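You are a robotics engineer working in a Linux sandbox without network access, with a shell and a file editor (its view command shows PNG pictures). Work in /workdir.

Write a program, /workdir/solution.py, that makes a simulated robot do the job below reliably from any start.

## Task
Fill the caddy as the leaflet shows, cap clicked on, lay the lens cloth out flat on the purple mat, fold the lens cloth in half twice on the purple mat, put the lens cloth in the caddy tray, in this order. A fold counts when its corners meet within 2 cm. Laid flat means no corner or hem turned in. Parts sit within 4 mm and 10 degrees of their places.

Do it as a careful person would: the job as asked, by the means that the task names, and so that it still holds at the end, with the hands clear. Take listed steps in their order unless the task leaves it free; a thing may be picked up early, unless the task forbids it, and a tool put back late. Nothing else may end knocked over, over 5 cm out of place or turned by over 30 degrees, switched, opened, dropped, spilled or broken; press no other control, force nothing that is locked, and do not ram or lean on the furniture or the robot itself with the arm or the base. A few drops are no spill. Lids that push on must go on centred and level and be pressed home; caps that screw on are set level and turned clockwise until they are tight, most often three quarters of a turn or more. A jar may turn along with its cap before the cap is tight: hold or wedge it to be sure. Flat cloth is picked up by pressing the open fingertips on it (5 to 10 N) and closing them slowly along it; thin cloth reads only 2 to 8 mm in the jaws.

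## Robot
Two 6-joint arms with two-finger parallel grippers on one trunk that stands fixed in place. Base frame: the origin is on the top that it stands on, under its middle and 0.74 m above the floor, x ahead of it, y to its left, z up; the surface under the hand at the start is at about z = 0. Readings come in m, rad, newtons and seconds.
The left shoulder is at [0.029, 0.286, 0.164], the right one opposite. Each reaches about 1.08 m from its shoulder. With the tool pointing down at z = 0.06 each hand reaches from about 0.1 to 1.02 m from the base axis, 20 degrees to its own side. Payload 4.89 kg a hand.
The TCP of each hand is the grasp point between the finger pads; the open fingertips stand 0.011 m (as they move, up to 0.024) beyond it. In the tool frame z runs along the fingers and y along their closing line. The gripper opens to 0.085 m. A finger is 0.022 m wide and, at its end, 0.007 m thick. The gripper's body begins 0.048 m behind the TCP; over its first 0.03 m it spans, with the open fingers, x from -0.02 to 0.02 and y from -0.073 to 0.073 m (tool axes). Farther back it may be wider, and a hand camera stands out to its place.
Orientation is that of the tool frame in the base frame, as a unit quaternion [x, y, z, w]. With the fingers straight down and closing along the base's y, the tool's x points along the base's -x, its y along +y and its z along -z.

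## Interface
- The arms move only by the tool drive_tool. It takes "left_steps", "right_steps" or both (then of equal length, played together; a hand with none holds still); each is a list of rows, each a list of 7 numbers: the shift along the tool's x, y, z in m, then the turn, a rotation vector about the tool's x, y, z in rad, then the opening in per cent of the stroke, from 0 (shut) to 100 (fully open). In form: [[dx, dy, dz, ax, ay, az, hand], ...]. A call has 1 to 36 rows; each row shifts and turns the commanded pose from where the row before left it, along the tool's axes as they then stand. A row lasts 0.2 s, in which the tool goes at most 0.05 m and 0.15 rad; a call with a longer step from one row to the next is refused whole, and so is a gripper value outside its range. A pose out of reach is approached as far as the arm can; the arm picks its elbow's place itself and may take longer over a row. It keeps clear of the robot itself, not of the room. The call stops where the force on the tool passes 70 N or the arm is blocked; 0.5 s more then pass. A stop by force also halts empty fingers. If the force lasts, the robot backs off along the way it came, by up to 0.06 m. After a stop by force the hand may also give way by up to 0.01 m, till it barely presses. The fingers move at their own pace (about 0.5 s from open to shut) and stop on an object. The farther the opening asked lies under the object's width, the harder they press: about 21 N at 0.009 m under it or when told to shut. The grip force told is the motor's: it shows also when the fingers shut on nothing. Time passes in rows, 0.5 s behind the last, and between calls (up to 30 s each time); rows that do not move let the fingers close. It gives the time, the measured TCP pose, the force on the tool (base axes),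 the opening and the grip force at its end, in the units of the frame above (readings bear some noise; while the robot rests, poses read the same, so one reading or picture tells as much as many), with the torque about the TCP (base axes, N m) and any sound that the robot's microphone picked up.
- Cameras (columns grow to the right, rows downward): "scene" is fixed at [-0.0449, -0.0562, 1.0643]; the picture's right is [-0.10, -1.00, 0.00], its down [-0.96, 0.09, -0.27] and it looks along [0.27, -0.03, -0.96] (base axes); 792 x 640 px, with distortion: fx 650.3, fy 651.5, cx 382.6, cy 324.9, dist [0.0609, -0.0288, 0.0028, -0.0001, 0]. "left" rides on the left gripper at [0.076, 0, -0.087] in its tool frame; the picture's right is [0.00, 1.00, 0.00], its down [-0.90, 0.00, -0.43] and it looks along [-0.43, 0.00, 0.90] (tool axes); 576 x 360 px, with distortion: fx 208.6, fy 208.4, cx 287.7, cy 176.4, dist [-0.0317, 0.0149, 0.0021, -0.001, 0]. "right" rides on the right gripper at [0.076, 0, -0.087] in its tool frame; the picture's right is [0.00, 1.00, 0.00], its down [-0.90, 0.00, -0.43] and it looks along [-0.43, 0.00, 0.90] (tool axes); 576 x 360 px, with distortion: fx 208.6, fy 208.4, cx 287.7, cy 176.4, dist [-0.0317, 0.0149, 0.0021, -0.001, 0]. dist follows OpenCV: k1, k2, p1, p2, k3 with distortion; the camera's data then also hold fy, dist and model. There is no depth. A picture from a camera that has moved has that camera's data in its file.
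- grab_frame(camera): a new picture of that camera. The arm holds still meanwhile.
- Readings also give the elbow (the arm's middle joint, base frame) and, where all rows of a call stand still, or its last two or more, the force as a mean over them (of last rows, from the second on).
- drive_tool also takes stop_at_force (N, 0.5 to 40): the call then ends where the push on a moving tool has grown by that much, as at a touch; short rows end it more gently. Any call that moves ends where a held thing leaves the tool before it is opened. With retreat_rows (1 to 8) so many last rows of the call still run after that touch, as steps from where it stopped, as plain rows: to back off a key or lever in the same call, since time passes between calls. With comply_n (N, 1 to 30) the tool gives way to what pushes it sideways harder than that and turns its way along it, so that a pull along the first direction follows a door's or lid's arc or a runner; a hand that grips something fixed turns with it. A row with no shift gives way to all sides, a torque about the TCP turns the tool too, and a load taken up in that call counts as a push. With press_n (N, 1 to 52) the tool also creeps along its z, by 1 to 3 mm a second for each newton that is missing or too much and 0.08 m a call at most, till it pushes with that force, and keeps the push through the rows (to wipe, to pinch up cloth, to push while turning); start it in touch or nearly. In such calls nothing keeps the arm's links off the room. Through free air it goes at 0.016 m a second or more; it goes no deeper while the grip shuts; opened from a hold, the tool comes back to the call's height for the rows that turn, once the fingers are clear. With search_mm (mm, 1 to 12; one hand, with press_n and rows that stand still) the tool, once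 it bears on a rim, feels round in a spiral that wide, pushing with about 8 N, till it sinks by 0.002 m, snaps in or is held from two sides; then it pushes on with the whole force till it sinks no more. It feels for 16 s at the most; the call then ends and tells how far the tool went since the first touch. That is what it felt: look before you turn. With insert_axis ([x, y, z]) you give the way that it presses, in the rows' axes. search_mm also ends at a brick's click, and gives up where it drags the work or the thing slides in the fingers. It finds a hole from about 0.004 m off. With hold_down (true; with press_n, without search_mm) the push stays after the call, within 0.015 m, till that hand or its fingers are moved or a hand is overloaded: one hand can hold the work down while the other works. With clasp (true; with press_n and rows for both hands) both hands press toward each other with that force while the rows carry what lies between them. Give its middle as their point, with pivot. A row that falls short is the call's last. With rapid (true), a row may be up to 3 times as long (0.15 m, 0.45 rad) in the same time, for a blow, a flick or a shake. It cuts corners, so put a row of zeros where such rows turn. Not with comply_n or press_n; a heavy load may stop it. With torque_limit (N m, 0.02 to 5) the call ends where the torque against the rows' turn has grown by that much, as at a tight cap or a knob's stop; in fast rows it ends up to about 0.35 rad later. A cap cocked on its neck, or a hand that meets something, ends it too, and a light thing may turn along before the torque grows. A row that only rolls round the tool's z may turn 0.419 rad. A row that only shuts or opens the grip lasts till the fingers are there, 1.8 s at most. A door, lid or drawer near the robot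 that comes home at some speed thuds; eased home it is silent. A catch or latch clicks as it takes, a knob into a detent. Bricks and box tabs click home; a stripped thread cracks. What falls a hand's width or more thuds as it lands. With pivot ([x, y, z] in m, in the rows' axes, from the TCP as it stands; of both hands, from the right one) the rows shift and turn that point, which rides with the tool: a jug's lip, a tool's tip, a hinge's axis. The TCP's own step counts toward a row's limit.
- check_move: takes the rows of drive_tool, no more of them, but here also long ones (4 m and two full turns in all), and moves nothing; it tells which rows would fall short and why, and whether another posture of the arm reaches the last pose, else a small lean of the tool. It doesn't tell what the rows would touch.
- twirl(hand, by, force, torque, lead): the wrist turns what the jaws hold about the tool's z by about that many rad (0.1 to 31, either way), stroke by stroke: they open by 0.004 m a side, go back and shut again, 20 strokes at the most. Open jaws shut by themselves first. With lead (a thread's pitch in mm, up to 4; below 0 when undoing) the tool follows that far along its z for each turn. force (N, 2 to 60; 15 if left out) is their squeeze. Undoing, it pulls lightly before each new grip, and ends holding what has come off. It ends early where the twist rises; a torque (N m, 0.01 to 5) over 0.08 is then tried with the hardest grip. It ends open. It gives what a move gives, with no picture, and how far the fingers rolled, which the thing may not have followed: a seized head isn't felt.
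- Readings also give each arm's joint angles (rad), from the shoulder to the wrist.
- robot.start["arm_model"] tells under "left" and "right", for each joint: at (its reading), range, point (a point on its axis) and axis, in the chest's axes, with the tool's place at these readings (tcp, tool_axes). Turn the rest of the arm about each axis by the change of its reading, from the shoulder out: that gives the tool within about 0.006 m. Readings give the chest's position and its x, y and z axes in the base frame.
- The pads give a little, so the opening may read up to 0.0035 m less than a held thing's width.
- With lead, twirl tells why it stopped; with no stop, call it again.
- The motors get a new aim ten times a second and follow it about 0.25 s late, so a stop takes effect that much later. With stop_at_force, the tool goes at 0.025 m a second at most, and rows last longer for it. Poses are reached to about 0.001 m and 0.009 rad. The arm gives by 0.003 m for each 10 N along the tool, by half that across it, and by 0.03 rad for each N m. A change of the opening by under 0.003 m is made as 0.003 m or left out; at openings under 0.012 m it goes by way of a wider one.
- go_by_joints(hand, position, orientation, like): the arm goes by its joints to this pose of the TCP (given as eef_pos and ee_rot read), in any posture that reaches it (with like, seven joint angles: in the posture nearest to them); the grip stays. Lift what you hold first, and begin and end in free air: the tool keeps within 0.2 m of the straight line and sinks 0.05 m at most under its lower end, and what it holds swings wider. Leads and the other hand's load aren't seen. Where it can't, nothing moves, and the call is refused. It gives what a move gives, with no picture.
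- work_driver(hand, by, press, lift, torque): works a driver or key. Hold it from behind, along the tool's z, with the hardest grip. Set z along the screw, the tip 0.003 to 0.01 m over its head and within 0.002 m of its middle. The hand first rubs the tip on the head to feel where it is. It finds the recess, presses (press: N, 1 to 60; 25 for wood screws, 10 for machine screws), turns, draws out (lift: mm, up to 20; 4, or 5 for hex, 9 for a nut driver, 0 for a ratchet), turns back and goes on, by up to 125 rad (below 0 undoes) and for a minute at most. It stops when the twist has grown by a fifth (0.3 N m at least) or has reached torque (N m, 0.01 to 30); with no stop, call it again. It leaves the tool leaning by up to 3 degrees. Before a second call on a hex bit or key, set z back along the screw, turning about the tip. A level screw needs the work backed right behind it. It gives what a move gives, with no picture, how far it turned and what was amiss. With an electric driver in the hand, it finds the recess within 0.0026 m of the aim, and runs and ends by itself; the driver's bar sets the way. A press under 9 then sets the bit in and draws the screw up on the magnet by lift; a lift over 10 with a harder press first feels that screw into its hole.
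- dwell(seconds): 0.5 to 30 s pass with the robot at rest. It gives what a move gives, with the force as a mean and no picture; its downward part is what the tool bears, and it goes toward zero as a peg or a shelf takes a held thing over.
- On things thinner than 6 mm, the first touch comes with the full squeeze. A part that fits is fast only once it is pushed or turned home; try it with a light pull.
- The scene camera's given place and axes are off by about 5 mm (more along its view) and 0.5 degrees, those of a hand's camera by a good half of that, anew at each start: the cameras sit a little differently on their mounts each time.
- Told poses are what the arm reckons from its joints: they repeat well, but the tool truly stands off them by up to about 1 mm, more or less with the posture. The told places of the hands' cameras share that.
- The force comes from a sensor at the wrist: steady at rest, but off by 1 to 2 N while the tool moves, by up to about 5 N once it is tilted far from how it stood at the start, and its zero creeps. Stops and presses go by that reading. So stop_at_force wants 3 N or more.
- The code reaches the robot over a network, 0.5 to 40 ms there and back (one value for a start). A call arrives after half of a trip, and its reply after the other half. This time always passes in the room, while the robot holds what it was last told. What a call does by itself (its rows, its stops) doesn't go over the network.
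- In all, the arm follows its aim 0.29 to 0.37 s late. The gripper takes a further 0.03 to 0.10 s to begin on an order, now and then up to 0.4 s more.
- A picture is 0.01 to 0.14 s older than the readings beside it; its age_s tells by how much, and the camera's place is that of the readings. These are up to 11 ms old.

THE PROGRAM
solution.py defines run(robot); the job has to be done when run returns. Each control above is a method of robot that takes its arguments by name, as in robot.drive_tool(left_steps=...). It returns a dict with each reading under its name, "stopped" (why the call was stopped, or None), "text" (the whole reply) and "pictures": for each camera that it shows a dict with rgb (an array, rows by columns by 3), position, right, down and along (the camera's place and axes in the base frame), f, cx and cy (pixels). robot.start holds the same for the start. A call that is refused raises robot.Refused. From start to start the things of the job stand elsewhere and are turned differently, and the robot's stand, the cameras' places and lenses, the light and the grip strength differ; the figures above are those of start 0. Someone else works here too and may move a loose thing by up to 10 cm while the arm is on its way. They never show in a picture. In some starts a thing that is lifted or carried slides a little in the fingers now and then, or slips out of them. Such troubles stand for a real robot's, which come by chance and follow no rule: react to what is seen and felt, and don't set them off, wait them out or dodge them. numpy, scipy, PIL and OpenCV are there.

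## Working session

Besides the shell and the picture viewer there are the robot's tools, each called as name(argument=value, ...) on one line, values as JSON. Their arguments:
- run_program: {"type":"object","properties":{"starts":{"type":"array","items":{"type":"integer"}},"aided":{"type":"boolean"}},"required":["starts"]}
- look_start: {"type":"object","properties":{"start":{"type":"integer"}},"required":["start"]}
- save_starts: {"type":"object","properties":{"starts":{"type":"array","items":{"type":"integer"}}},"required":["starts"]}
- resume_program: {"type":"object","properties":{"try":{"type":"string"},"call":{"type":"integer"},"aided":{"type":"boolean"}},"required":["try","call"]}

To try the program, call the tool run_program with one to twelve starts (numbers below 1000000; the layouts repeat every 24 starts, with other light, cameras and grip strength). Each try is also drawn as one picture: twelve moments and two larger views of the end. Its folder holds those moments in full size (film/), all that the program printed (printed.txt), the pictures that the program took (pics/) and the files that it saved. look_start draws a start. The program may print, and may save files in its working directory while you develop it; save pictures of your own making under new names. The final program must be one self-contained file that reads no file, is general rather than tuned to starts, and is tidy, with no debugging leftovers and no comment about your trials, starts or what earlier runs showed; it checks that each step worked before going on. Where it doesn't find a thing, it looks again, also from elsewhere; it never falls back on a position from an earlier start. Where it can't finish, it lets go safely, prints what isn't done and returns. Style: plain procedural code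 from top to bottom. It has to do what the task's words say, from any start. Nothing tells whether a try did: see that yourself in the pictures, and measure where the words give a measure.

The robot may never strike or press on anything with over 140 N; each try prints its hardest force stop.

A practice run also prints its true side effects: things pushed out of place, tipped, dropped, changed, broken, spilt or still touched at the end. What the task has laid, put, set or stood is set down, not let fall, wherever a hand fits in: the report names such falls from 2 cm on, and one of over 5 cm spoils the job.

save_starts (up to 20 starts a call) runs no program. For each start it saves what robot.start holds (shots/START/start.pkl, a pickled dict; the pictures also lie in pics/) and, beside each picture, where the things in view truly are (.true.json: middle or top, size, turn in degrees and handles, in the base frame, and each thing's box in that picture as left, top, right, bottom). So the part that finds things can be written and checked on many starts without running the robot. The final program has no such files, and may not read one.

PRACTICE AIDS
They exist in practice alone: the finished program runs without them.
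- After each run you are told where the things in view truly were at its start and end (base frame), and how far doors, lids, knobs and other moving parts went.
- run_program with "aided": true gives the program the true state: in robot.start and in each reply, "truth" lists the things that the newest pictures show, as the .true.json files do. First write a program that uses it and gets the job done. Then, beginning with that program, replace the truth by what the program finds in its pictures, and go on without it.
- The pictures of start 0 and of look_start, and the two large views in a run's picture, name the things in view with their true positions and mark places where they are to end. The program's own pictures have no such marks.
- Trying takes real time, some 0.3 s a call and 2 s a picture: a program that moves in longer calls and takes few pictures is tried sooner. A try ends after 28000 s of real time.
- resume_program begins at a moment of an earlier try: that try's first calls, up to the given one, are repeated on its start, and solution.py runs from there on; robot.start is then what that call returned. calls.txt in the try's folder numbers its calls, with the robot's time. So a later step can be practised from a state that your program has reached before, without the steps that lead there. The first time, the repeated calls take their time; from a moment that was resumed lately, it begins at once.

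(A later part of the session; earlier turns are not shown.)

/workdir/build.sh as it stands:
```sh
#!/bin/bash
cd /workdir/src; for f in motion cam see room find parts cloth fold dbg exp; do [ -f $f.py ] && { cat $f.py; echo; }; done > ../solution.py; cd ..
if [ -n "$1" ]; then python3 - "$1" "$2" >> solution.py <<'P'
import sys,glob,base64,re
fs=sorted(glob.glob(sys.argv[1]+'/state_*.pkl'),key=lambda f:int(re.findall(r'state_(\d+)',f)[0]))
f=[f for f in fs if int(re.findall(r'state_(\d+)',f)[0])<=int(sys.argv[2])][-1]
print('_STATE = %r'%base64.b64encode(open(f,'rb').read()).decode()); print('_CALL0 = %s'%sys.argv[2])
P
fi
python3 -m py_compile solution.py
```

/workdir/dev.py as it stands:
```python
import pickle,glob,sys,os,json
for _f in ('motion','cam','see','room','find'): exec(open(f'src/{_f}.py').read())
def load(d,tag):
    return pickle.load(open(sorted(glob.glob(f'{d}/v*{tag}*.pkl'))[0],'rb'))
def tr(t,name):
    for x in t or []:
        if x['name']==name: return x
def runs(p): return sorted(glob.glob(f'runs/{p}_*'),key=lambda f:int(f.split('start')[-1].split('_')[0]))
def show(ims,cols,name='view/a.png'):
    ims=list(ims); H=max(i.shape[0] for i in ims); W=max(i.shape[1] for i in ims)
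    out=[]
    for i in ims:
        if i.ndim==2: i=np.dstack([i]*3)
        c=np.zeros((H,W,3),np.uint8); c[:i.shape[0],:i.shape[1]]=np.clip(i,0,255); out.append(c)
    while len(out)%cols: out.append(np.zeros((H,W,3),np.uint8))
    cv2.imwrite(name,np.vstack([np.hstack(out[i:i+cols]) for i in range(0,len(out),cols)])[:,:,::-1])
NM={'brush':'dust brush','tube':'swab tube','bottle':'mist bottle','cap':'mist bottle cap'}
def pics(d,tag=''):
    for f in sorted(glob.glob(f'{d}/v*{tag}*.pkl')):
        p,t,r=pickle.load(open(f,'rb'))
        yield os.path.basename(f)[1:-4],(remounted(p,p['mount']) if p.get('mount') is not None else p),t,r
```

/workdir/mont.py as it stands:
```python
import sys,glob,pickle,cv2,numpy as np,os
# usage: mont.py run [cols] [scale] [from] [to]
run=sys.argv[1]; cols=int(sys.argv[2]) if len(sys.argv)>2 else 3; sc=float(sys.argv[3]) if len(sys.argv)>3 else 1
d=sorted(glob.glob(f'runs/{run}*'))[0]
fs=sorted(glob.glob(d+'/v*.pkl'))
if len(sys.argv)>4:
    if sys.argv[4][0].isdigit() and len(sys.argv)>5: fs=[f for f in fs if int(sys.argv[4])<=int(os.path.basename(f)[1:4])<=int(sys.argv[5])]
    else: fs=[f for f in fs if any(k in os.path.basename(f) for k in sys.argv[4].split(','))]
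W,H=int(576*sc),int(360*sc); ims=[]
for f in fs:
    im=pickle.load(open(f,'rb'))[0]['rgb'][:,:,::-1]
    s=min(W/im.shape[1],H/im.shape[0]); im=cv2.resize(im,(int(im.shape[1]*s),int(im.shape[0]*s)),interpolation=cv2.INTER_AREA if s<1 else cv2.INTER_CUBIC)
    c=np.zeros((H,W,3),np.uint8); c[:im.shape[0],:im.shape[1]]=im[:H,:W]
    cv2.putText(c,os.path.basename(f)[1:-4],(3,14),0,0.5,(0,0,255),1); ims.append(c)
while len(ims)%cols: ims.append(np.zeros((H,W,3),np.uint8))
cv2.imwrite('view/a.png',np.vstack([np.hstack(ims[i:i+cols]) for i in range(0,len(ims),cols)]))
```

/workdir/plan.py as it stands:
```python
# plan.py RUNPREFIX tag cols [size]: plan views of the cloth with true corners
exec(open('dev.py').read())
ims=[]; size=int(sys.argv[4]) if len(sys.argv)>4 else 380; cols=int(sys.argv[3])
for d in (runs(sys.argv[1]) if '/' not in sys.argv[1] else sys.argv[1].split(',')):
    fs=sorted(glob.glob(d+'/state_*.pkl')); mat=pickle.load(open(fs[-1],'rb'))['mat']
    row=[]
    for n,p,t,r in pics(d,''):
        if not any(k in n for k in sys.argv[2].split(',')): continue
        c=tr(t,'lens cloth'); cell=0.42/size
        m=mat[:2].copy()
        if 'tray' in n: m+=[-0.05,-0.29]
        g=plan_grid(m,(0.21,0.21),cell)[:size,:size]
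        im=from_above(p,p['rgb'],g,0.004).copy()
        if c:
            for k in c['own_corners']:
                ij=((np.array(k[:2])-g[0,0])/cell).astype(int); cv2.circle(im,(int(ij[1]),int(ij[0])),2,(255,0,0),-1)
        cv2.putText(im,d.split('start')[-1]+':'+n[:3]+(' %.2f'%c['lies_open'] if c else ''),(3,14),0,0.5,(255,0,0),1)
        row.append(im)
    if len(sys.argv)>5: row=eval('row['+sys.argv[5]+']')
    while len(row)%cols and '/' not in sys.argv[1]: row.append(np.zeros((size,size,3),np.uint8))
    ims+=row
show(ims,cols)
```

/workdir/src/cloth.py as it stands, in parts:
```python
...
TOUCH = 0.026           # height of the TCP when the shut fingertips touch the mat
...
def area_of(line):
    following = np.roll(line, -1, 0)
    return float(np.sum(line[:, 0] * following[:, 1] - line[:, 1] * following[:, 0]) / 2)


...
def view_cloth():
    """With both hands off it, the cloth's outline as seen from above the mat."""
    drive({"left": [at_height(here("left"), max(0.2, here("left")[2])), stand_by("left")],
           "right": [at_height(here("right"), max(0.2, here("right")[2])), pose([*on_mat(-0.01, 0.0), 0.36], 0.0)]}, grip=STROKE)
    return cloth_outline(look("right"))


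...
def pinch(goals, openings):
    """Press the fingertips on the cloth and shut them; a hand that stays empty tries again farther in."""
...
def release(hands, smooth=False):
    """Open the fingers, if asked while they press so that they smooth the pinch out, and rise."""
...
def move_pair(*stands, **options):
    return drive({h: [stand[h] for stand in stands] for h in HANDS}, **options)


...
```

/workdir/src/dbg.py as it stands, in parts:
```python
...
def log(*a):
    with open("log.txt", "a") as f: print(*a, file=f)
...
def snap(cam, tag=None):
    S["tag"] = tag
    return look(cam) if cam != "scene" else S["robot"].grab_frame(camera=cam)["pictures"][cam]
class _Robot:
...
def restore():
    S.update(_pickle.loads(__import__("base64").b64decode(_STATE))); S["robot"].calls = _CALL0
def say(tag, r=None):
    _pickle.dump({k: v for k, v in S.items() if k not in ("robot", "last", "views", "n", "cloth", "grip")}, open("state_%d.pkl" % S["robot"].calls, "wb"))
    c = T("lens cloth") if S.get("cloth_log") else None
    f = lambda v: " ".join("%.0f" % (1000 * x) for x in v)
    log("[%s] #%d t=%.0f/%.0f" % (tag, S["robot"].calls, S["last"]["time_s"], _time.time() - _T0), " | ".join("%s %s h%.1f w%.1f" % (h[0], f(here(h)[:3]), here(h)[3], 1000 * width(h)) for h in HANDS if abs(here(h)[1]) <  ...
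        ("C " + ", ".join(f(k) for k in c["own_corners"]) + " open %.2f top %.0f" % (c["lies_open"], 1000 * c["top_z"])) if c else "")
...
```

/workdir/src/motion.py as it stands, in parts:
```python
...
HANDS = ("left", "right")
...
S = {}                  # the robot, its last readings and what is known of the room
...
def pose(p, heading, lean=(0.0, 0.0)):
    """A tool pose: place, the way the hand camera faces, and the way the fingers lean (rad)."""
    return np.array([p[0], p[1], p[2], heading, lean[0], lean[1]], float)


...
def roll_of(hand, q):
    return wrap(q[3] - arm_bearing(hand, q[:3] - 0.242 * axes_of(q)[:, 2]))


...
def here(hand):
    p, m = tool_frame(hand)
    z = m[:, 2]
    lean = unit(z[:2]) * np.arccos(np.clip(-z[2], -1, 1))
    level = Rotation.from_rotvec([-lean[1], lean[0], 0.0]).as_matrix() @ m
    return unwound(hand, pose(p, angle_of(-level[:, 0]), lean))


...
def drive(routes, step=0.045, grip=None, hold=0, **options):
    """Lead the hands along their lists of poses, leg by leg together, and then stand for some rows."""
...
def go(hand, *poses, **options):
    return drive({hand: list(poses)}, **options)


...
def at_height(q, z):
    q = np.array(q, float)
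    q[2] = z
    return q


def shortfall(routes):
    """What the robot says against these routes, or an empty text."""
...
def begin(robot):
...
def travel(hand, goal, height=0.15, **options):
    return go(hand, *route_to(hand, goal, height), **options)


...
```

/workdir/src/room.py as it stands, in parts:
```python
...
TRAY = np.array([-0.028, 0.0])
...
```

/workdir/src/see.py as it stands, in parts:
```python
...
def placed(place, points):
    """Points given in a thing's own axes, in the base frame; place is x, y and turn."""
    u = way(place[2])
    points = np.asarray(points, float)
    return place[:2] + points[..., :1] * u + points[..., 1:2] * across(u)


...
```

View /workdir/view/a.png

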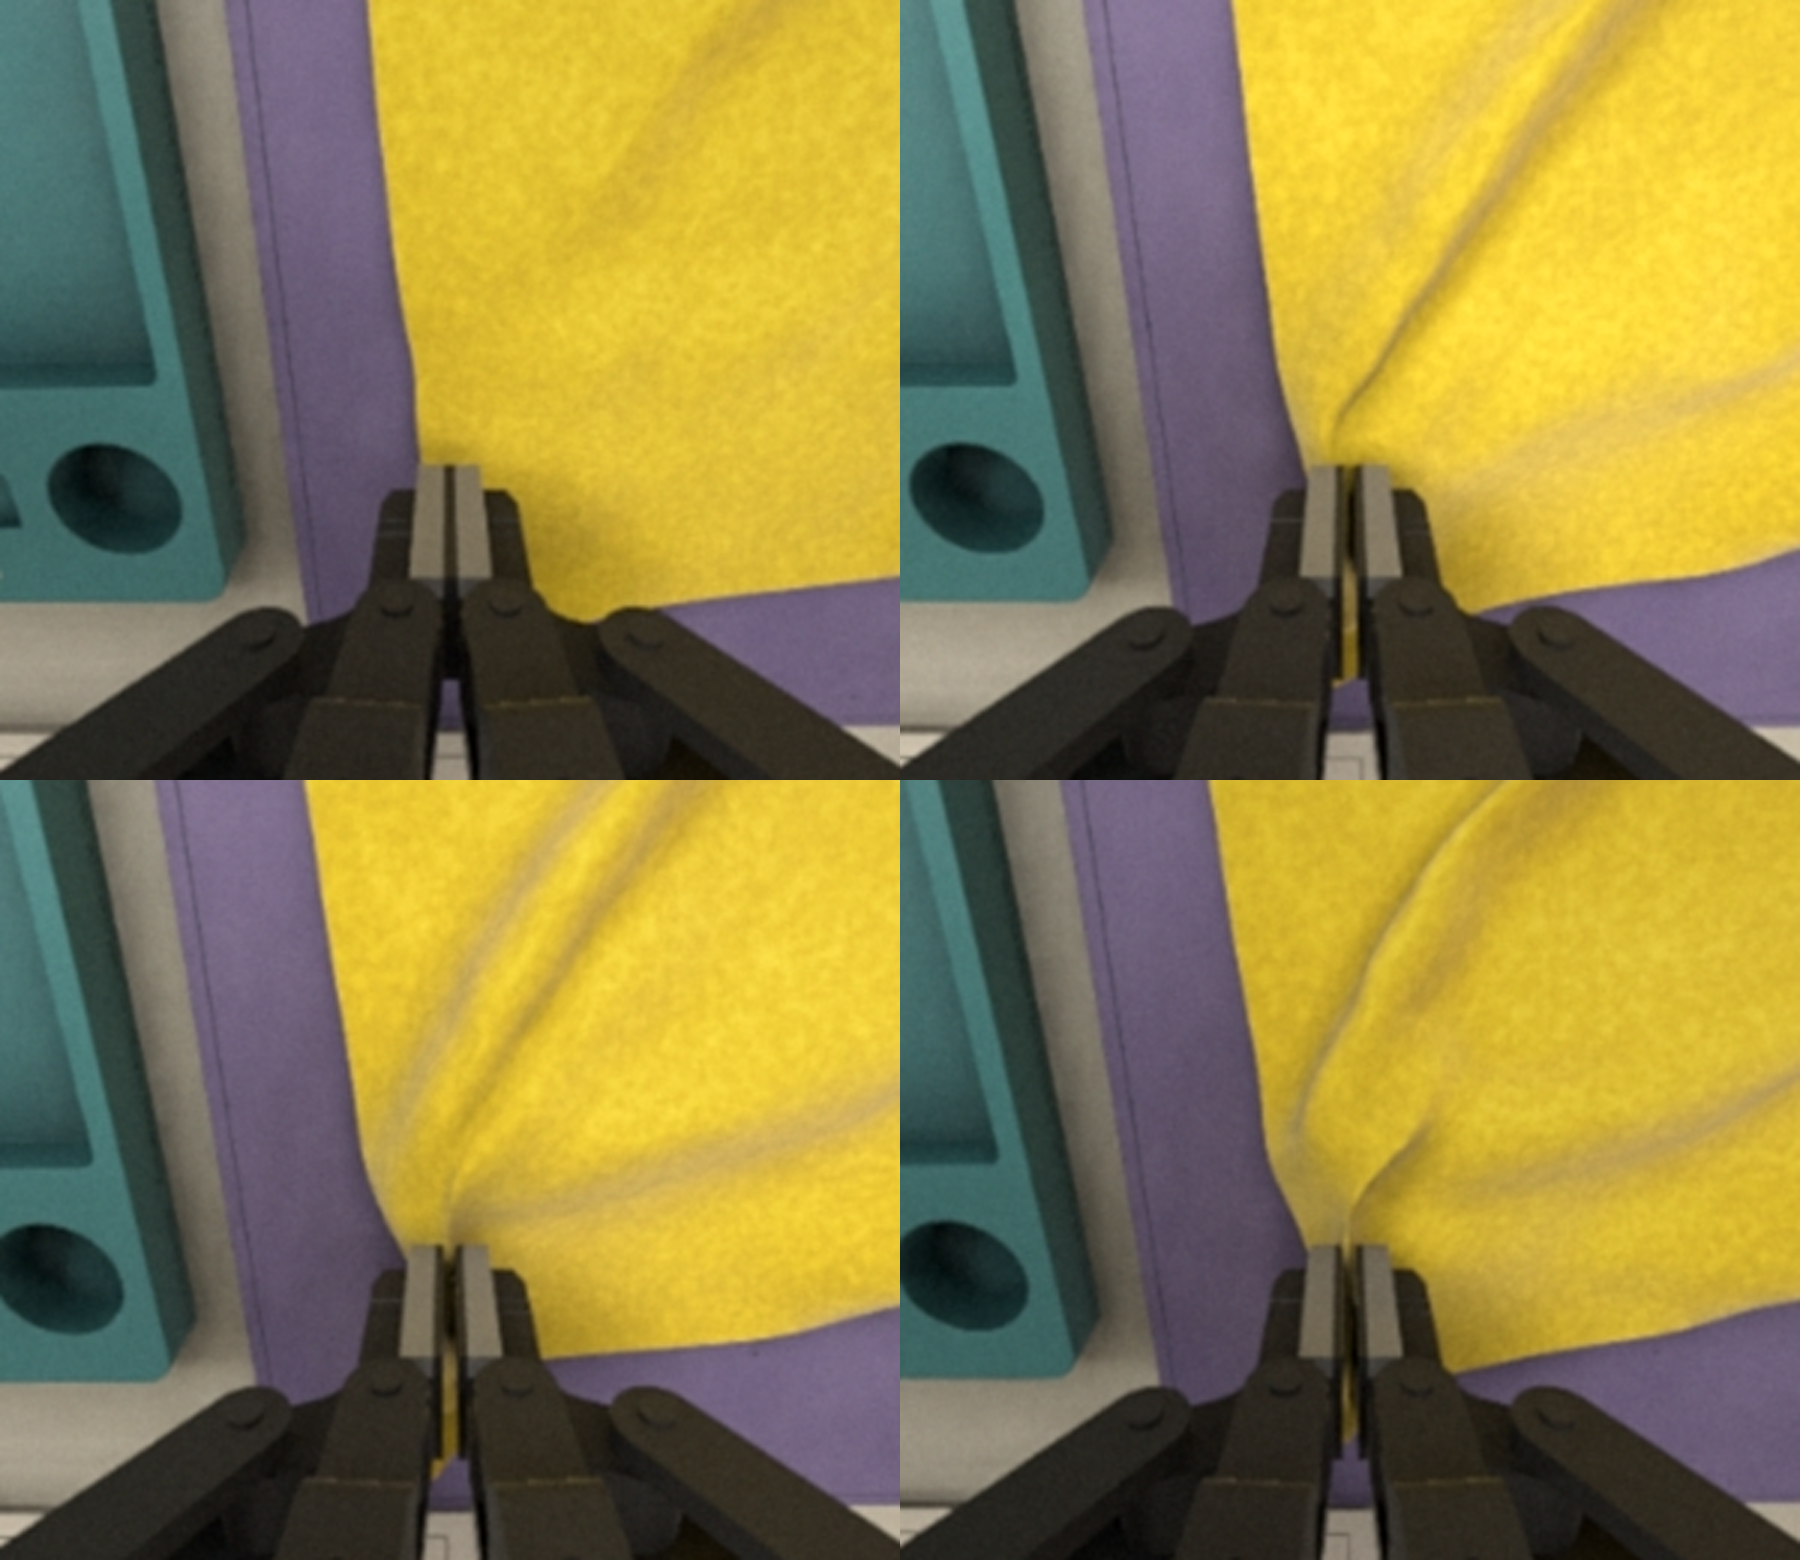

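```bash
cd /workdir
cat > src/exp.py <<'E'


def run(robot):
    begin(_Robot(robot)); restore()
    try:
        y = -0.081
        qs = {"left": pose([0.428, y, TOUCH], np.pi, (-0.15, 0)), "right": pose([0.303, y, TOUCH], 0.0, (0.15, 0))}
        if abs(roll_of("left", qs["left"])) > 2.9: log("roll", roll_of("left", qs["left"]))
        op = {h: 0.04 for h in HANDS}
        log(shortfall({h: [at_height(here(h), 0.2), at_height(q, 0.14), q] for h, q in qs.items()}))
        drive({h: [at_height(here(h), 0.2), at_height(q, 0.14)] for h, q in qs.items()}, grip=op)
        pinch({h: (q, np.zeros(2)) for h, q in qs.items()}, op)
        q0 = {h: here(h) for h in HANDS}
        def at_(dy, z): return {h: at_height(q + [0, dy, 0, 0, 0, 0], z) for h, q in q0.items()}
        move_pair(at_(0, 0.17), at_(-0.07, 0.17), step=0.015, hold=2); say("hang"); snap("scene", "hang")
        move_pair(at_(-0.07, 0.15), at_(0.06, 0.05), at_(0.08, TOUCH + 0.005), step=0.015); say("laid")
        release(HANDS)
        line = view_cloth(); say("view"); log("area %.4f" % area_of(line))
        travel("right", pose([0.37, -0.05, 0.14], 1.57), 0.14); snap("right", "close")
        travel("right", pose([0.37, -0.1, 0.14], -1.57), 0.14); snap("right", "close")
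        travel("right", pose([0.42, -0.07, 0.1], 3.14, (-0.5, 0)), 0.14); snap("right", "close")
    except Trouble as e:
        print("TROUBLE", e)
    say("end")
E
./build.sh runs/016_start3 206
```

```text
(no output)
```

resume_program(try="runs/016_start3", call=206, aided=true)

```text
start 3: the program ran to its end; ended at 394 s after 20 calls; force stops 0; side effects: none; picture: runs/018_start3/film.png
truly, at the start (base frame, m): dust brush middle [0.438, 0.175, 0.007], turned -121.0 degrees; swab tube middle [0.224, 0.145, 0.036], turned 155.0 degrees; mist bottle middle [0.3, 0.14, 0.05], turned 97.0 degrees; mist bottle cap middle [0.162, 0.276, 0.013], turned -120.0 degrees; lens cloth middle [0.086, 0.16, 0.017], its own corners [[0.177, 0.115, 0.001], [0.164, 0.2, 0.015], [0.027, 0.153, 0.001], [0.049, 0.06, 0.001]], 26% lying open; purple mat top [0.38, -0.09, 0.002], turned -90.0 degrees; caddy tray top [0.322, -0.382, 0.004], turned -90.0 degrees; leaflet middle [0.645, -0.45, 0.133], turned -90.0 degrees; cleaning caddy middle [0.35, -0.382, 0.01], turned -90.0 degrees; thumb nut middle [0.485, 0.39, 0.009], turned -90.0 degrees; top pad middle [0.42, 0.365, 0.006], turned -90.0 degrees; thumb nut middle [0.485, 0.442, 0.009], turned -90.0 degrees
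truly, at the end (base frame, m): dust brush middle [0.445, -0.383, 0.022], turned -90.0 degrees; swab tube middle [0.445, -0.457, 0.04], turned 112.0 degrees; mist bottle middle [0.445, -0.308, 0.054], turned 37.0 degrees; mist bottle cap middle [0.445, -0.308, 0.094], turned 171.0 degrees; lens cloth middle [0.375, -0.059, 0.006], its own corners [[0.457, -0.12, 0.006], [0.452, -0.121, 0.004], [0.429, -0.119, 0.003], [0.428, -0.121, 0.013]], 28% lying open; purple mat top [0.38, -0.09, 0.002], turned -90.0 degrees; caddy tray top [0.322, -0.382, 0.004], turned -90.0 degrees; top pad middle [0.42, 0.365, 0.006], turned -90.0 degrees; thumb nut middle [0.485, 0.39, 0.009], turned -90.0 degrees; cleaning caddy middle [0.35, -0.382, 0.01], turned -90.0 degrees; thumb nut middle [0.485, 0.442, 0.009], turned -90.0 degrees; pressure plate middle [0.295, 0.38, 0.02], turned -90.0 degrees; new screen middle [0.42, 0.508, 0.01], turned -90.0 degrees; leaflet middle [0.637, 0.58, 0.133], turned -90.0 degrees; leaflet middle [0.645, -0.45, 0.133], turned -90.0 degrees; press base middle [0.3, 0.58, 0.035], turned -90.0 degrees
```

```bash
cd /workdir; cut -c1-230 runs/018_start3/log.txt; python3 mont.py 018_start3 3 1
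```

```text
[pinch] #212 t=363/34 l 427 -81 48 h-3.1 w2.3 | r 304 -82 49 h-0.0 w3.3  C 455 -199 5, 450 37 3, 424 39 8, 430 -198 8 open 0.48 top 41
[hang] #213 t=367/58 l 427 -152 170 h-3.1 w2.3 | r 303 -151 170 h-0.0 w3.3  C 462 -157 39, 446 -129 31, 429 -139 27, 432 -181 36 open 0.09 top 162
[laid] #215 t=371/84 l 427 -0 33 h-3.1 w2.6 | r 304 -2 32 h-0.0 w3.6  C 457 -120 6, 452 -121 4, 430 -119 3, 428 -121 12 open 0.26 top 25
[view] #220 t=377/99 l 460 289 300 h-1.6 w85.1 | r 371 -91 359 h0.0 w85.1  C 457 -120 6, 452 -121 4, 429 -119 3, 428 -121 13 open 0.28 top 15
area 0.0202
[end] #226 t=394/117 l 460 289 300 h-1.6 w85.1 | r 420 -71 99 h3.1 w85.1  C 457 -120 6, 452 -121 4, 429 -119 3, 428 -121 13 open 0.28 top 15
```

View /workdir/view/a.png

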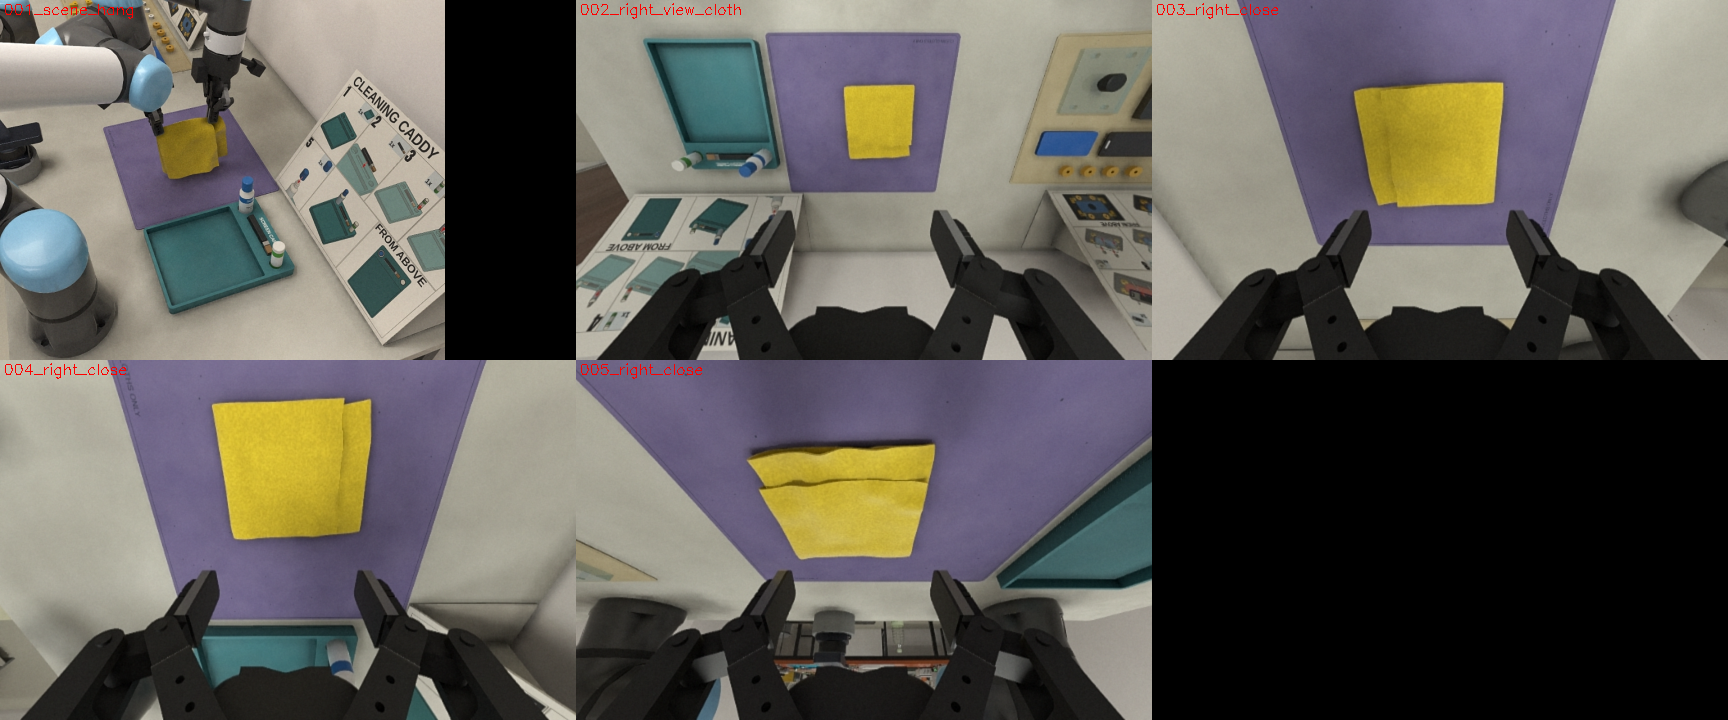

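```bash
cd /workdir; cat > src/exp.py <<'E'


def run(robot):
    begin(_Robot(robot)); restore()
    try:
        y = -0.085
        qs = {"left": pose([0.428, y, TOUCH], np.pi, (-0.15, 0)), "right": pose([0.303, y, TOUCH], 0.0, (0.15, 0))}
        op = {h: 0.04 for h in HANDS}
        drive({h: [at_height(here(h), 0.2), at_height(q, 0.14)] for h, q in qs.items()}, grip=op)
        pinch({h: (q, np.zeros(2)) for h, q in qs.items()}, op)
        q0 = {h: here(h) for h in HANDS}
        def at_(dy, z): return {h: at_height(q + [0, dy, 0, 0, 0, 0], z) for h, q in q0.items()}
        move_pair(at_(0, 0.17), at_(-0.07, 0.17), step=0.015, hold=2); say("hang")
        move_pair(at_(-0.07, 0.15), at_(0.06, 0.05), at_(0.08, TOUCH + 0.005), step=0.015); say("laid")
        release(HANDS)
        line = view_cloth(); say("view"); log("area %.4f" % area_of(line))
        mid = line.mean(0); top = line[:, 1].max()
        q = pose([mid[0], top - 0.018, TOUCH], 0.0)
        travel("right", at_height(q, 0.14), grip=0.05)
        pinch({"right": (q, np.zeros(2))}, {"right": 0.05})
        go("right", at_height(q, 0.2), step=0.015, hold=2); say("hang"); snap("scene", "hang")
        tray = placed(S["caddy"], TRAY)
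        go("right", pose([*(tray + [0, -0.075]), 0.2], 0.0), step=0.02, hold=2); snap("scene", "hang")
        go("right", pose([*(tray + [0, -0.075]), 0.15], 0.0), pose([*(tray + [0, 0.035]), 0.055], 0.0), pose([*(tray + [0, 0.055]), TOUCH + 0.008], 0.0), step=0.015); say("laid")
        release(["right"])
        travel("right", pose([*(tray + [0.03, 0]), 0.2], 0.0), 0.14); snap("right", "tray"); say("view")
        travel("right", pose([*(tray + [0.03, 0.03]), 0.16], 1.57), 0.14); snap("right", "close")
    except Trouble as e:
        print("TROUBLE", e)
    say("end")
E
./build.sh runs/016_start3 206
```

```text
(no output)
```

resume_program(try="runs/016_start3", call=206, aided=true)

```text
start 3: the program ran to its end; ended at 408 s after 29 calls; force stops 0; side effects: none; picture: runs/019_start3/film.png
truly, at the start (base frame, m): dust brush middle [0.438, 0.175, 0.007], turned -121.0 degrees; swab tube middle [0.224, 0.145, 0.036], turned 155.0 degrees; mist bottle middle [0.3, 0.14, 0.05], turned 97.0 degrees; mist bottle cap middle [0.162, 0.276, 0.013], turned -120.0 degrees; lens cloth middle [0.086, 0.16, 0.017], its own corners [[0.177, 0.115, 0.001], [0.164, 0.2, 0.015], [0.027, 0.153, 0.001], [0.049, 0.06, 0.001]], 26% lying open; purple mat top [0.38, -0.09, 0.002], turned -90.0 degrees; caddy tray top [0.322, -0.382, 0.004], turned -90.0 degrees; leaflet middle [0.645, -0.45, 0.133], turned -90.0 degrees; cleaning caddy middle [0.35, -0.382, 0.01], turned -90.0 degrees; thumb nut middle [0.485, 0.39, 0.009], turned -90.0 degrees; top pad middle [0.42, 0.365, 0.006], turned -90.0 degrees; thumb nut middle [0.485, 0.442, 0.009], turned -90.0 degrees
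truly, at the end (base frame, m): dust brush middle [0.445, -0.383, 0.022], turned -90.0 degrees; swab tube middle [0.445, -0.457, 0.04], turned 112.0 degrees; mist bottle middle [0.445, -0.308, 0.054], turned 37.0 degrees; mist bottle cap middle [0.445, -0.308, 0.094], turned 171.0 degrees; lens cloth middle [0.315, -0.398, 0.018], its own corners [[0.334, -0.436, 0.005], [0.278, -0.387, 0.005], [0.382, -0.437, 0.012], [0.381, -0.427, 0.019]], 26% lying open; purple mat top [0.38, -0.09, 0.002], turned -90.0 degrees; caddy tray top [0.322, -0.382, 0.004], turned -90.0 degrees; cleaning caddy middle [0.35, -0.382, 0.01], turned -90.0 degrees; top pad middle [0.42, 0.365, 0.006], turned -90.0 degrees; thumb nut middle [0.485, 0.39, 0.009], turned -90.0 degrees; leaflet middle [0.645, -0.45, 0.133], turned -90.0 degrees; thumb nut middle [0.485, 0.442, 0.009], turned -90.0 degrees; pressure plate middle [0.295, 0.38, 0.02], turned -90.0 degrees; thumb nut middle [0.485, 0.494, 0.009], turned -90.0 degrees; new screen middle [0.42, 0.508, 0.01], turned -90.0 degrees; thumb nut middle [0.485, 0.546, 0.009], turned -90.0 degrees
```

```bash
cd /workdir; cut -c1-230 runs/019_start3/log.txt; python3 mont.py 019_start3 3 1
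```

```text
[pinch] #211 t=364/53 l 427 -85 48 h-3.1 w9.2 | r 304 -85 49 h-0.0 w4.0  C 452 -203 5, 448 36 3, 422 36 8, 433 -193 8 open 0.48 top 41
[hang] #212 t=368/80 l 427 -155 170 h-3.1 w9.2 | r 304 -156 169 h-0.0 w4.0  C 394 -131 3, 382 -91 3, 414 -140 19, 429 -171 32 open 0.14 top 160
[laid] #213 t=372/107 l 428 -4 32 h-3.1 w9.2 | r 304 -5 34 h-0.0 w3.6  C 387 -132 3, 384 -89 3, 406 -128 7, 429 -114 10 open 0.24 top 41
[view] #218 t=380/125 l 460 288 301 h-1.6 w85.1 | r 370 -92 359 h-0.0 w85.1  C 387 -132 3, 384 -89 3, 406 -129 3, 430 -116 5 open 0.25 top 43
area 0.0177
[pinch] #223 t=388/146 l 460 288 300 h-1.6 w85.1 | r 360 -7 48 h0.0 w2.0  C 386 -132 3, 384 -89 3, 406 -128 4, 427 -98 10 open 0.23 top 48
[hang] #224 t=391/157 l 460 287 300 h-1.6 w85.1 | r 360 -8 200 h0.0 w2.0  C 391 -72 3, 357 -72 3, 416 -1 49, 415 -8 76 open 0.13 top 200
[laid] #228 t=401/196 l 460 287 300 h-1.6 w85.1 | r 324 -328 34 h0.0 w2.0  C 334 -436 5, 278 -387 5, 382 -437 13, 381 -427 20 open 0.25 top 53
[view] #233 t=405/208 l 460 287 300 h-1.6 w85.1 | r 354 -382 200 h-0.0 w39.9  C 334 -436 5, 278 -387 5, 382 -437 12, 381 -427 19 open 0.26 top 53
[end] #235 t=408/212 l 460 287 300 h-1.6 w85.1 | r 354 -353 159 h1.6 w39.9  C 334 -436 5, 278 -387 5, 382 -437 12, 381 -427 19 open 0.26 top 53
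```

View /workdir/view/a.png

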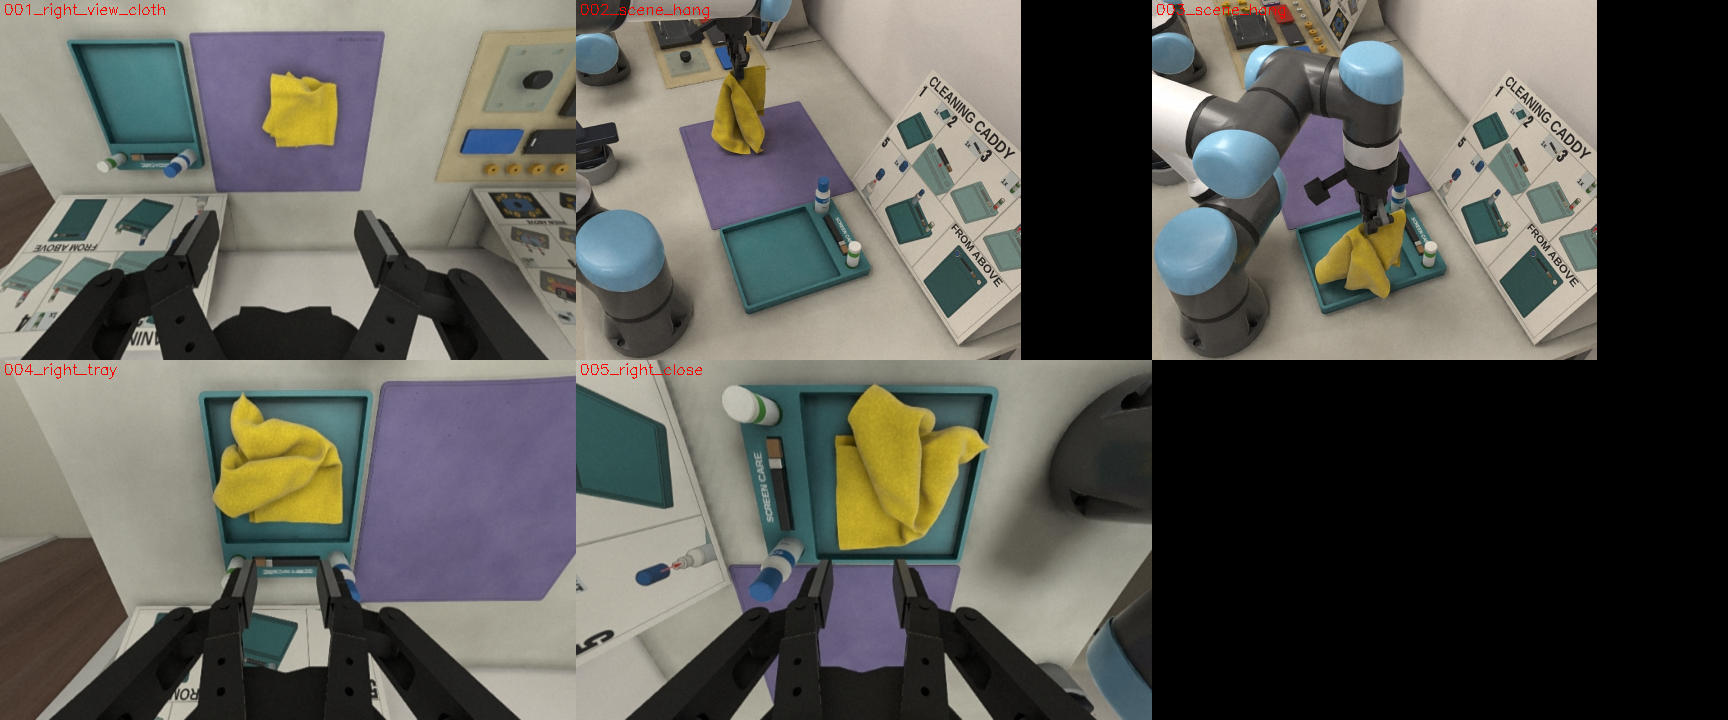

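```bash
cd /workdir; cat > src/exp.py <<'E'


def run(robot):
    begin(_Robot(robot)); restore()
    try:
        line = view_cloth()
        mid = line.mean(0); top = np.median(line[(np.abs(line[:, 0] - mid[0]) < 0.02) & (line[:, 1] > mid[1]), 1])
        log(mid, top)
        q = pose([mid[0], top - 0.02, TOUCH], 0.0)
        travel("right", at_height(q, 0.06), 0.1, grip=0.056); snap("right", "before")
        pinch({"right": (q, np.zeros(2))}, {"right": 0.056}); snap("right", "pinched")
        go("right", pose([q[0], q[1] - 0.02, 0.12], 0.0), pose([q[0], q[1] - 0.06, 0.2], 0.0), step=0.015, hold=2); say("hang"); snap("scene", "hang")
        tray = placed(S["caddy"], TRAY)
        go("right", pose([*(tray + [0, -0.075]), 0.2], 0.0), step=0.02, hold=2); say("over")
        go("right", pose([*(tray + [0, -0.075]), 0.15], 0.0), pose([*(tray + [0, 0.035]), 0.055], 0.0), pose([*(tray + [0, 0.055]), TOUCH + 0.008], 0.0), step=0.015); say("laid")
        release(["right"])
        travel("right", pose([*(tray + [0.03, 0]), 0.2], 0.0), 0.14); snap("right", "tray"); say("view")
        travel("right", pose([*(tray + [0.03, 0.03]), 0.16], 1.57), 0.14); snap("right", "close")
    except Trouble as e:
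        print("TROUBLE", e)
    say("end")
E
./build.sh runs/018_start3 220
```

```text
(no output)
```

resume_program(try="runs/018_start3", call=220, aided=true)

```text
start 3: the program ran to its end; ended at 406 s after 20 calls; force stops 0; side effects: none; picture: runs/020_start3/film.png
truly, at the start (base frame, m): dust brush middle [0.438, 0.175, 0.007], turned -121.0 degrees; swab tube middle [0.224, 0.145, 0.036], turned 155.0 degrees; mist bottle middle [0.3, 0.14, 0.05], turned 97.0 degrees; mist bottle cap middle [0.162, 0.276, 0.013], turned -120.0 degrees; lens cloth middle [0.086, 0.16, 0.017], its own corners [[0.177, 0.115, 0.001], [0.164, 0.2, 0.015], [0.027, 0.153, 0.001], [0.049, 0.06, 0.001]], 26% lying open; purple mat top [0.38, -0.09, 0.002], turned -90.0 degrees; caddy tray top [0.322, -0.382, 0.004], turned -90.0 degrees; leaflet middle [0.645, -0.45, 0.133], turned -90.0 degrees; cleaning caddy middle [0.35, -0.382, 0.01], turned -90.0 degrees; thumb nut middle [0.485, 0.39, 0.009], turned -90.0 degrees; top pad middle [0.42, 0.365, 0.006], turned -90.0 degrees; thumb nut middle [0.485, 0.442, 0.009], turned -90.0 degrees
truly, at the end (base frame, m): dust brush middle [0.445, -0.383, 0.022], turned -90.0 degrees; swab tube middle [0.445, -0.457, 0.04], turned 112.0 degrees; mist bottle middle [0.445, -0.308, 0.054], turned 37.0 degrees; mist bottle cap middle [0.445, -0.308, 0.094], turned 171.0 degrees; lens cloth middle [0.319, -0.377, 0.009], its own corners [[0.389, -0.44, 0.014], [0.403, -0.439, 0.008], [0.376, -0.444, 0.005], [0.371, -0.424, 0.017]], 28% lying open; purple mat top [0.38, -0.09, 0.002], turned -90.0 degrees; caddy tray top [0.322, -0.382, 0.004], turned -90.0 degrees; cleaning caddy middle [0.35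, -0.382, 0.01], turned -90.0 degrees; top pad middle [0.42, 0.365, 0.006], turned -90.0 degrees; thumb nut middle [0.485, 0.39, 0.009], turned -90.0 degrees; leaflet middle [0.645, -0.45, 0.133], turned -90.0 degrees; thumb nut middle [0.485, 0.442, 0.009], turned -90.0 degrees; pressure plate middle [0.295, 0.38, 0.02], turned -90.0 degrees; thumb nut middle [0.485, 0.494, 0.009], turned -90.0 degrees; new screen middle [0.42, 0.508, 0.01], turned -90.0 degrees; thumb nut middle [0.485, 0.546, 0.009], turned -90.0 degrees
```

```bash
cd /workdir; cut -c1-230 runs/020_start3/log.txt; python3 mont.py 020_start3 3 1
```

```text
[ 0.37881806 -0.05783897] 0.010868293455085332
[pinch] #228 t=387/144 l 460 289 299 h-1.6 w85.1 | r 380 -9 48 h0.0 w3.3  C 455 -114 6, 453 -118 5, 429 -119 3, 427 -100 12 open 0.25 top 52
[hang] #230 t=390/159 l 460 289 299 h-1.6 w85.1 | r 379 -70 200 h0.0 w3.3  C 441 -78 64, 455 -76 64, 430 -52 54, 425 -81 84 open 0.08 top 200
[over] #232 t=395/178 l 460 289 299 h-1.6 w85.1 | r 322 -457 200 h-0.0 w3.3  C 384 -471 64, 399 -468 65, 374 -447 53, 367 -473 84 open 0.08 top 200
[laid] #233 t=399/192 l 460 289 299 h-1.6 w85.1 | r 324 -328 34 h0.0 w3.3  C 389 -440 14, 402 -439 8, 376 -444 5, 371 -422 16 open 0.26 top 40
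[view] #238 t=403/205 l 460 289 299 h-1.6 w85.1 | r 353 -383 200 h0.0 w40.3  C 389 -440 14, 403 -439 8, 376 -444 5, 371 -424 17 open 0.28 top 25
[end] #240 t=406/209 l 460 289 299 h-1.6 w85.1 | r 354 -353 160 h1.6 w40.3  C 389 -440 14, 403 -439 8, 376 -444 5, 371 -424 17 open 0.28 top 25
```

View /workdir/view/a.png

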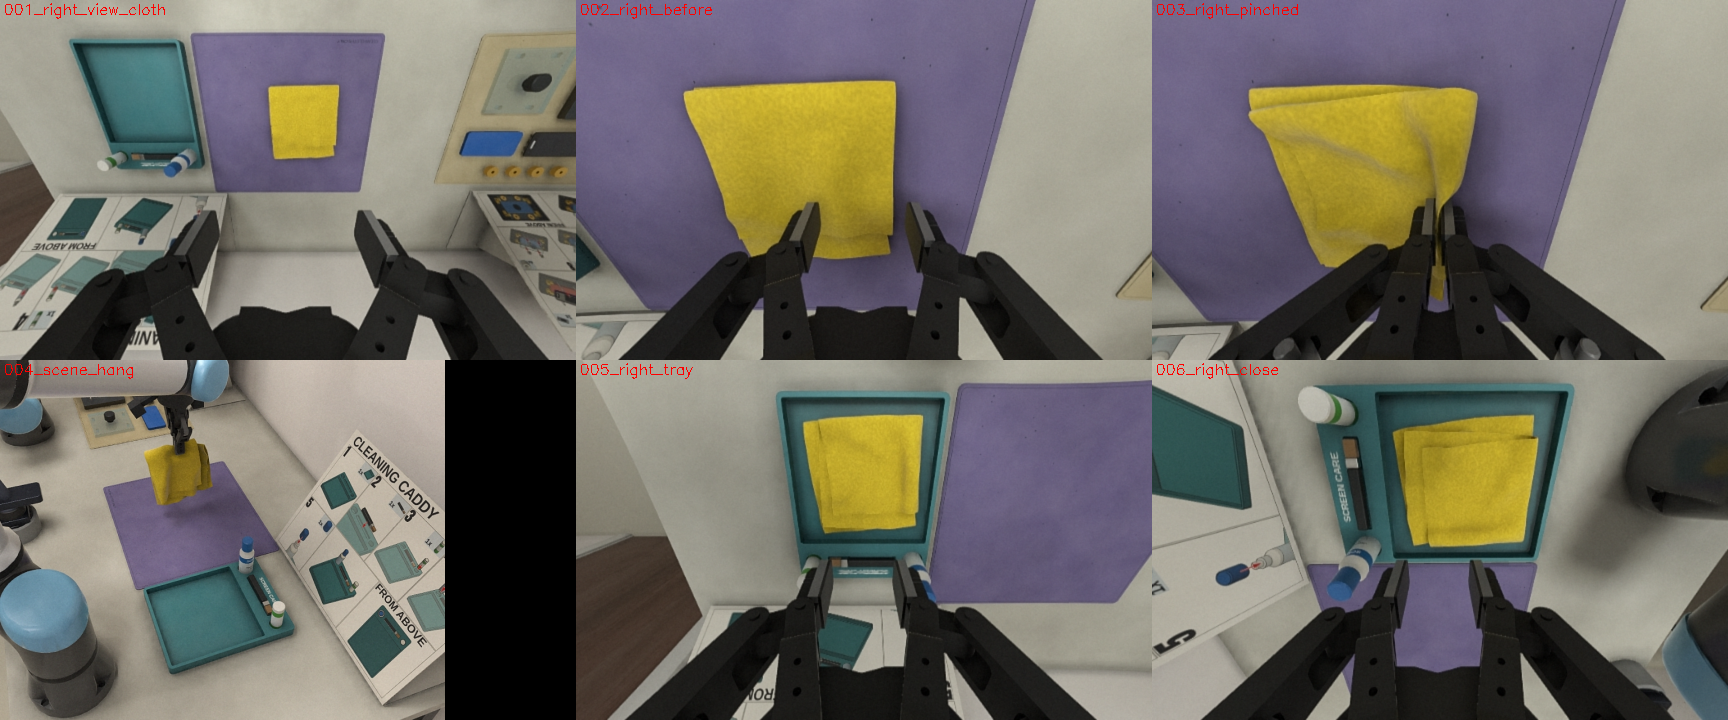

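```bash
cd /workdir
python3 - <<'E'
import json,glob
for s in range(24):
    d={}
    for f in glob.glob(f'shots/{s}/pics/*.true.json')+glob.glob(f'shots/{s}/*.true.json'):
        j=json.load(open(f)); j=j if isinstance(j,list) else j.get('things',j)
        for t in j: d[t['name']]=t
    g=lambda n:[round(v,2) for v in (d[n].get('centre') or d[n].get('top'))[:2]] if n in d else None
    print(s,g('purple mat'),'cloth',g('lens cloth'),'cap',g('mist bottle cap'))
E
```

```text
0 [0.33, -0.04] cloth [0.01, 0.24] cap [0.37, 0.2]
1 [0.38, -0.39] cloth [-0.01, -0.19] cap [0.12, -0.07]
2 [0.38, -0.09] cloth [0.11, 0.12] cap None
3 [0.38, -0.09] cloth [0.09, 0.16] cap [0.16, 0.28]
4 [0.33, -0.04] cloth [0.07, 0.22] cap [0.11, 0.07]
5 [0.33, -0.04] cloth [-0.01, 0.25] cap [0.22, 0.16]
6 [0.33, -0.04] cloth [-0.07, 0.27] cap [0.39, 0.3]
7 [0.38, 0.01] cloth [0.13, 0.21] cap [0.2, 0.29]
8 [0.38, 0.01] cloth [0.05, 0.22] cap [0.57, 0.13]
9 [0.33, -0.04] cloth [0.03, 0.22] cap [0.07, 0.15]
10 None cloth [0.05, 0.23] cap [0.18, 0.27]
11 [0.38, 0.01] cloth [0.03, 0.22] cap [0.27, 0.33]
12 [0.38, 0.01] cloth [0.09, 0.23] cap [0.25, 0.24]
13 [0.38, 0.01] cloth [0.09, 0.18] cap [0.32, 0.23]
14 [0.38, 0.01] cloth [0.11, 0.24] cap [0.13, 0.2]
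15 [0.38, -0.09] cloth [0.08, 0.14] cap [0.53, 0.14]
16 [0.33, -0.04] cloth [0.04, 0.24] cap [0.13, 0.19]
17 None cloth [0.03, 0.21] cap [0.44, 0.2]
18 [0.38, 0.01] cloth [0.07, 0.23] cap [0.18, 0.21]
19 [0.33, -0.04] cloth [-0.03, 0.25] cap [0.27, 0.28]
20 [0.38, 0.01] cloth None cap [0.31, 0.24]
21 [0.38, 0.01] cloth None cap [0.33, 0.32]
22 [0.33, -0.04] cloth [-0.02, 0.22] cap [0.3, 0.17]
23 [0.38, -0.04] cloth [0.03, 0.19] cap [0.2, 0.09]
```

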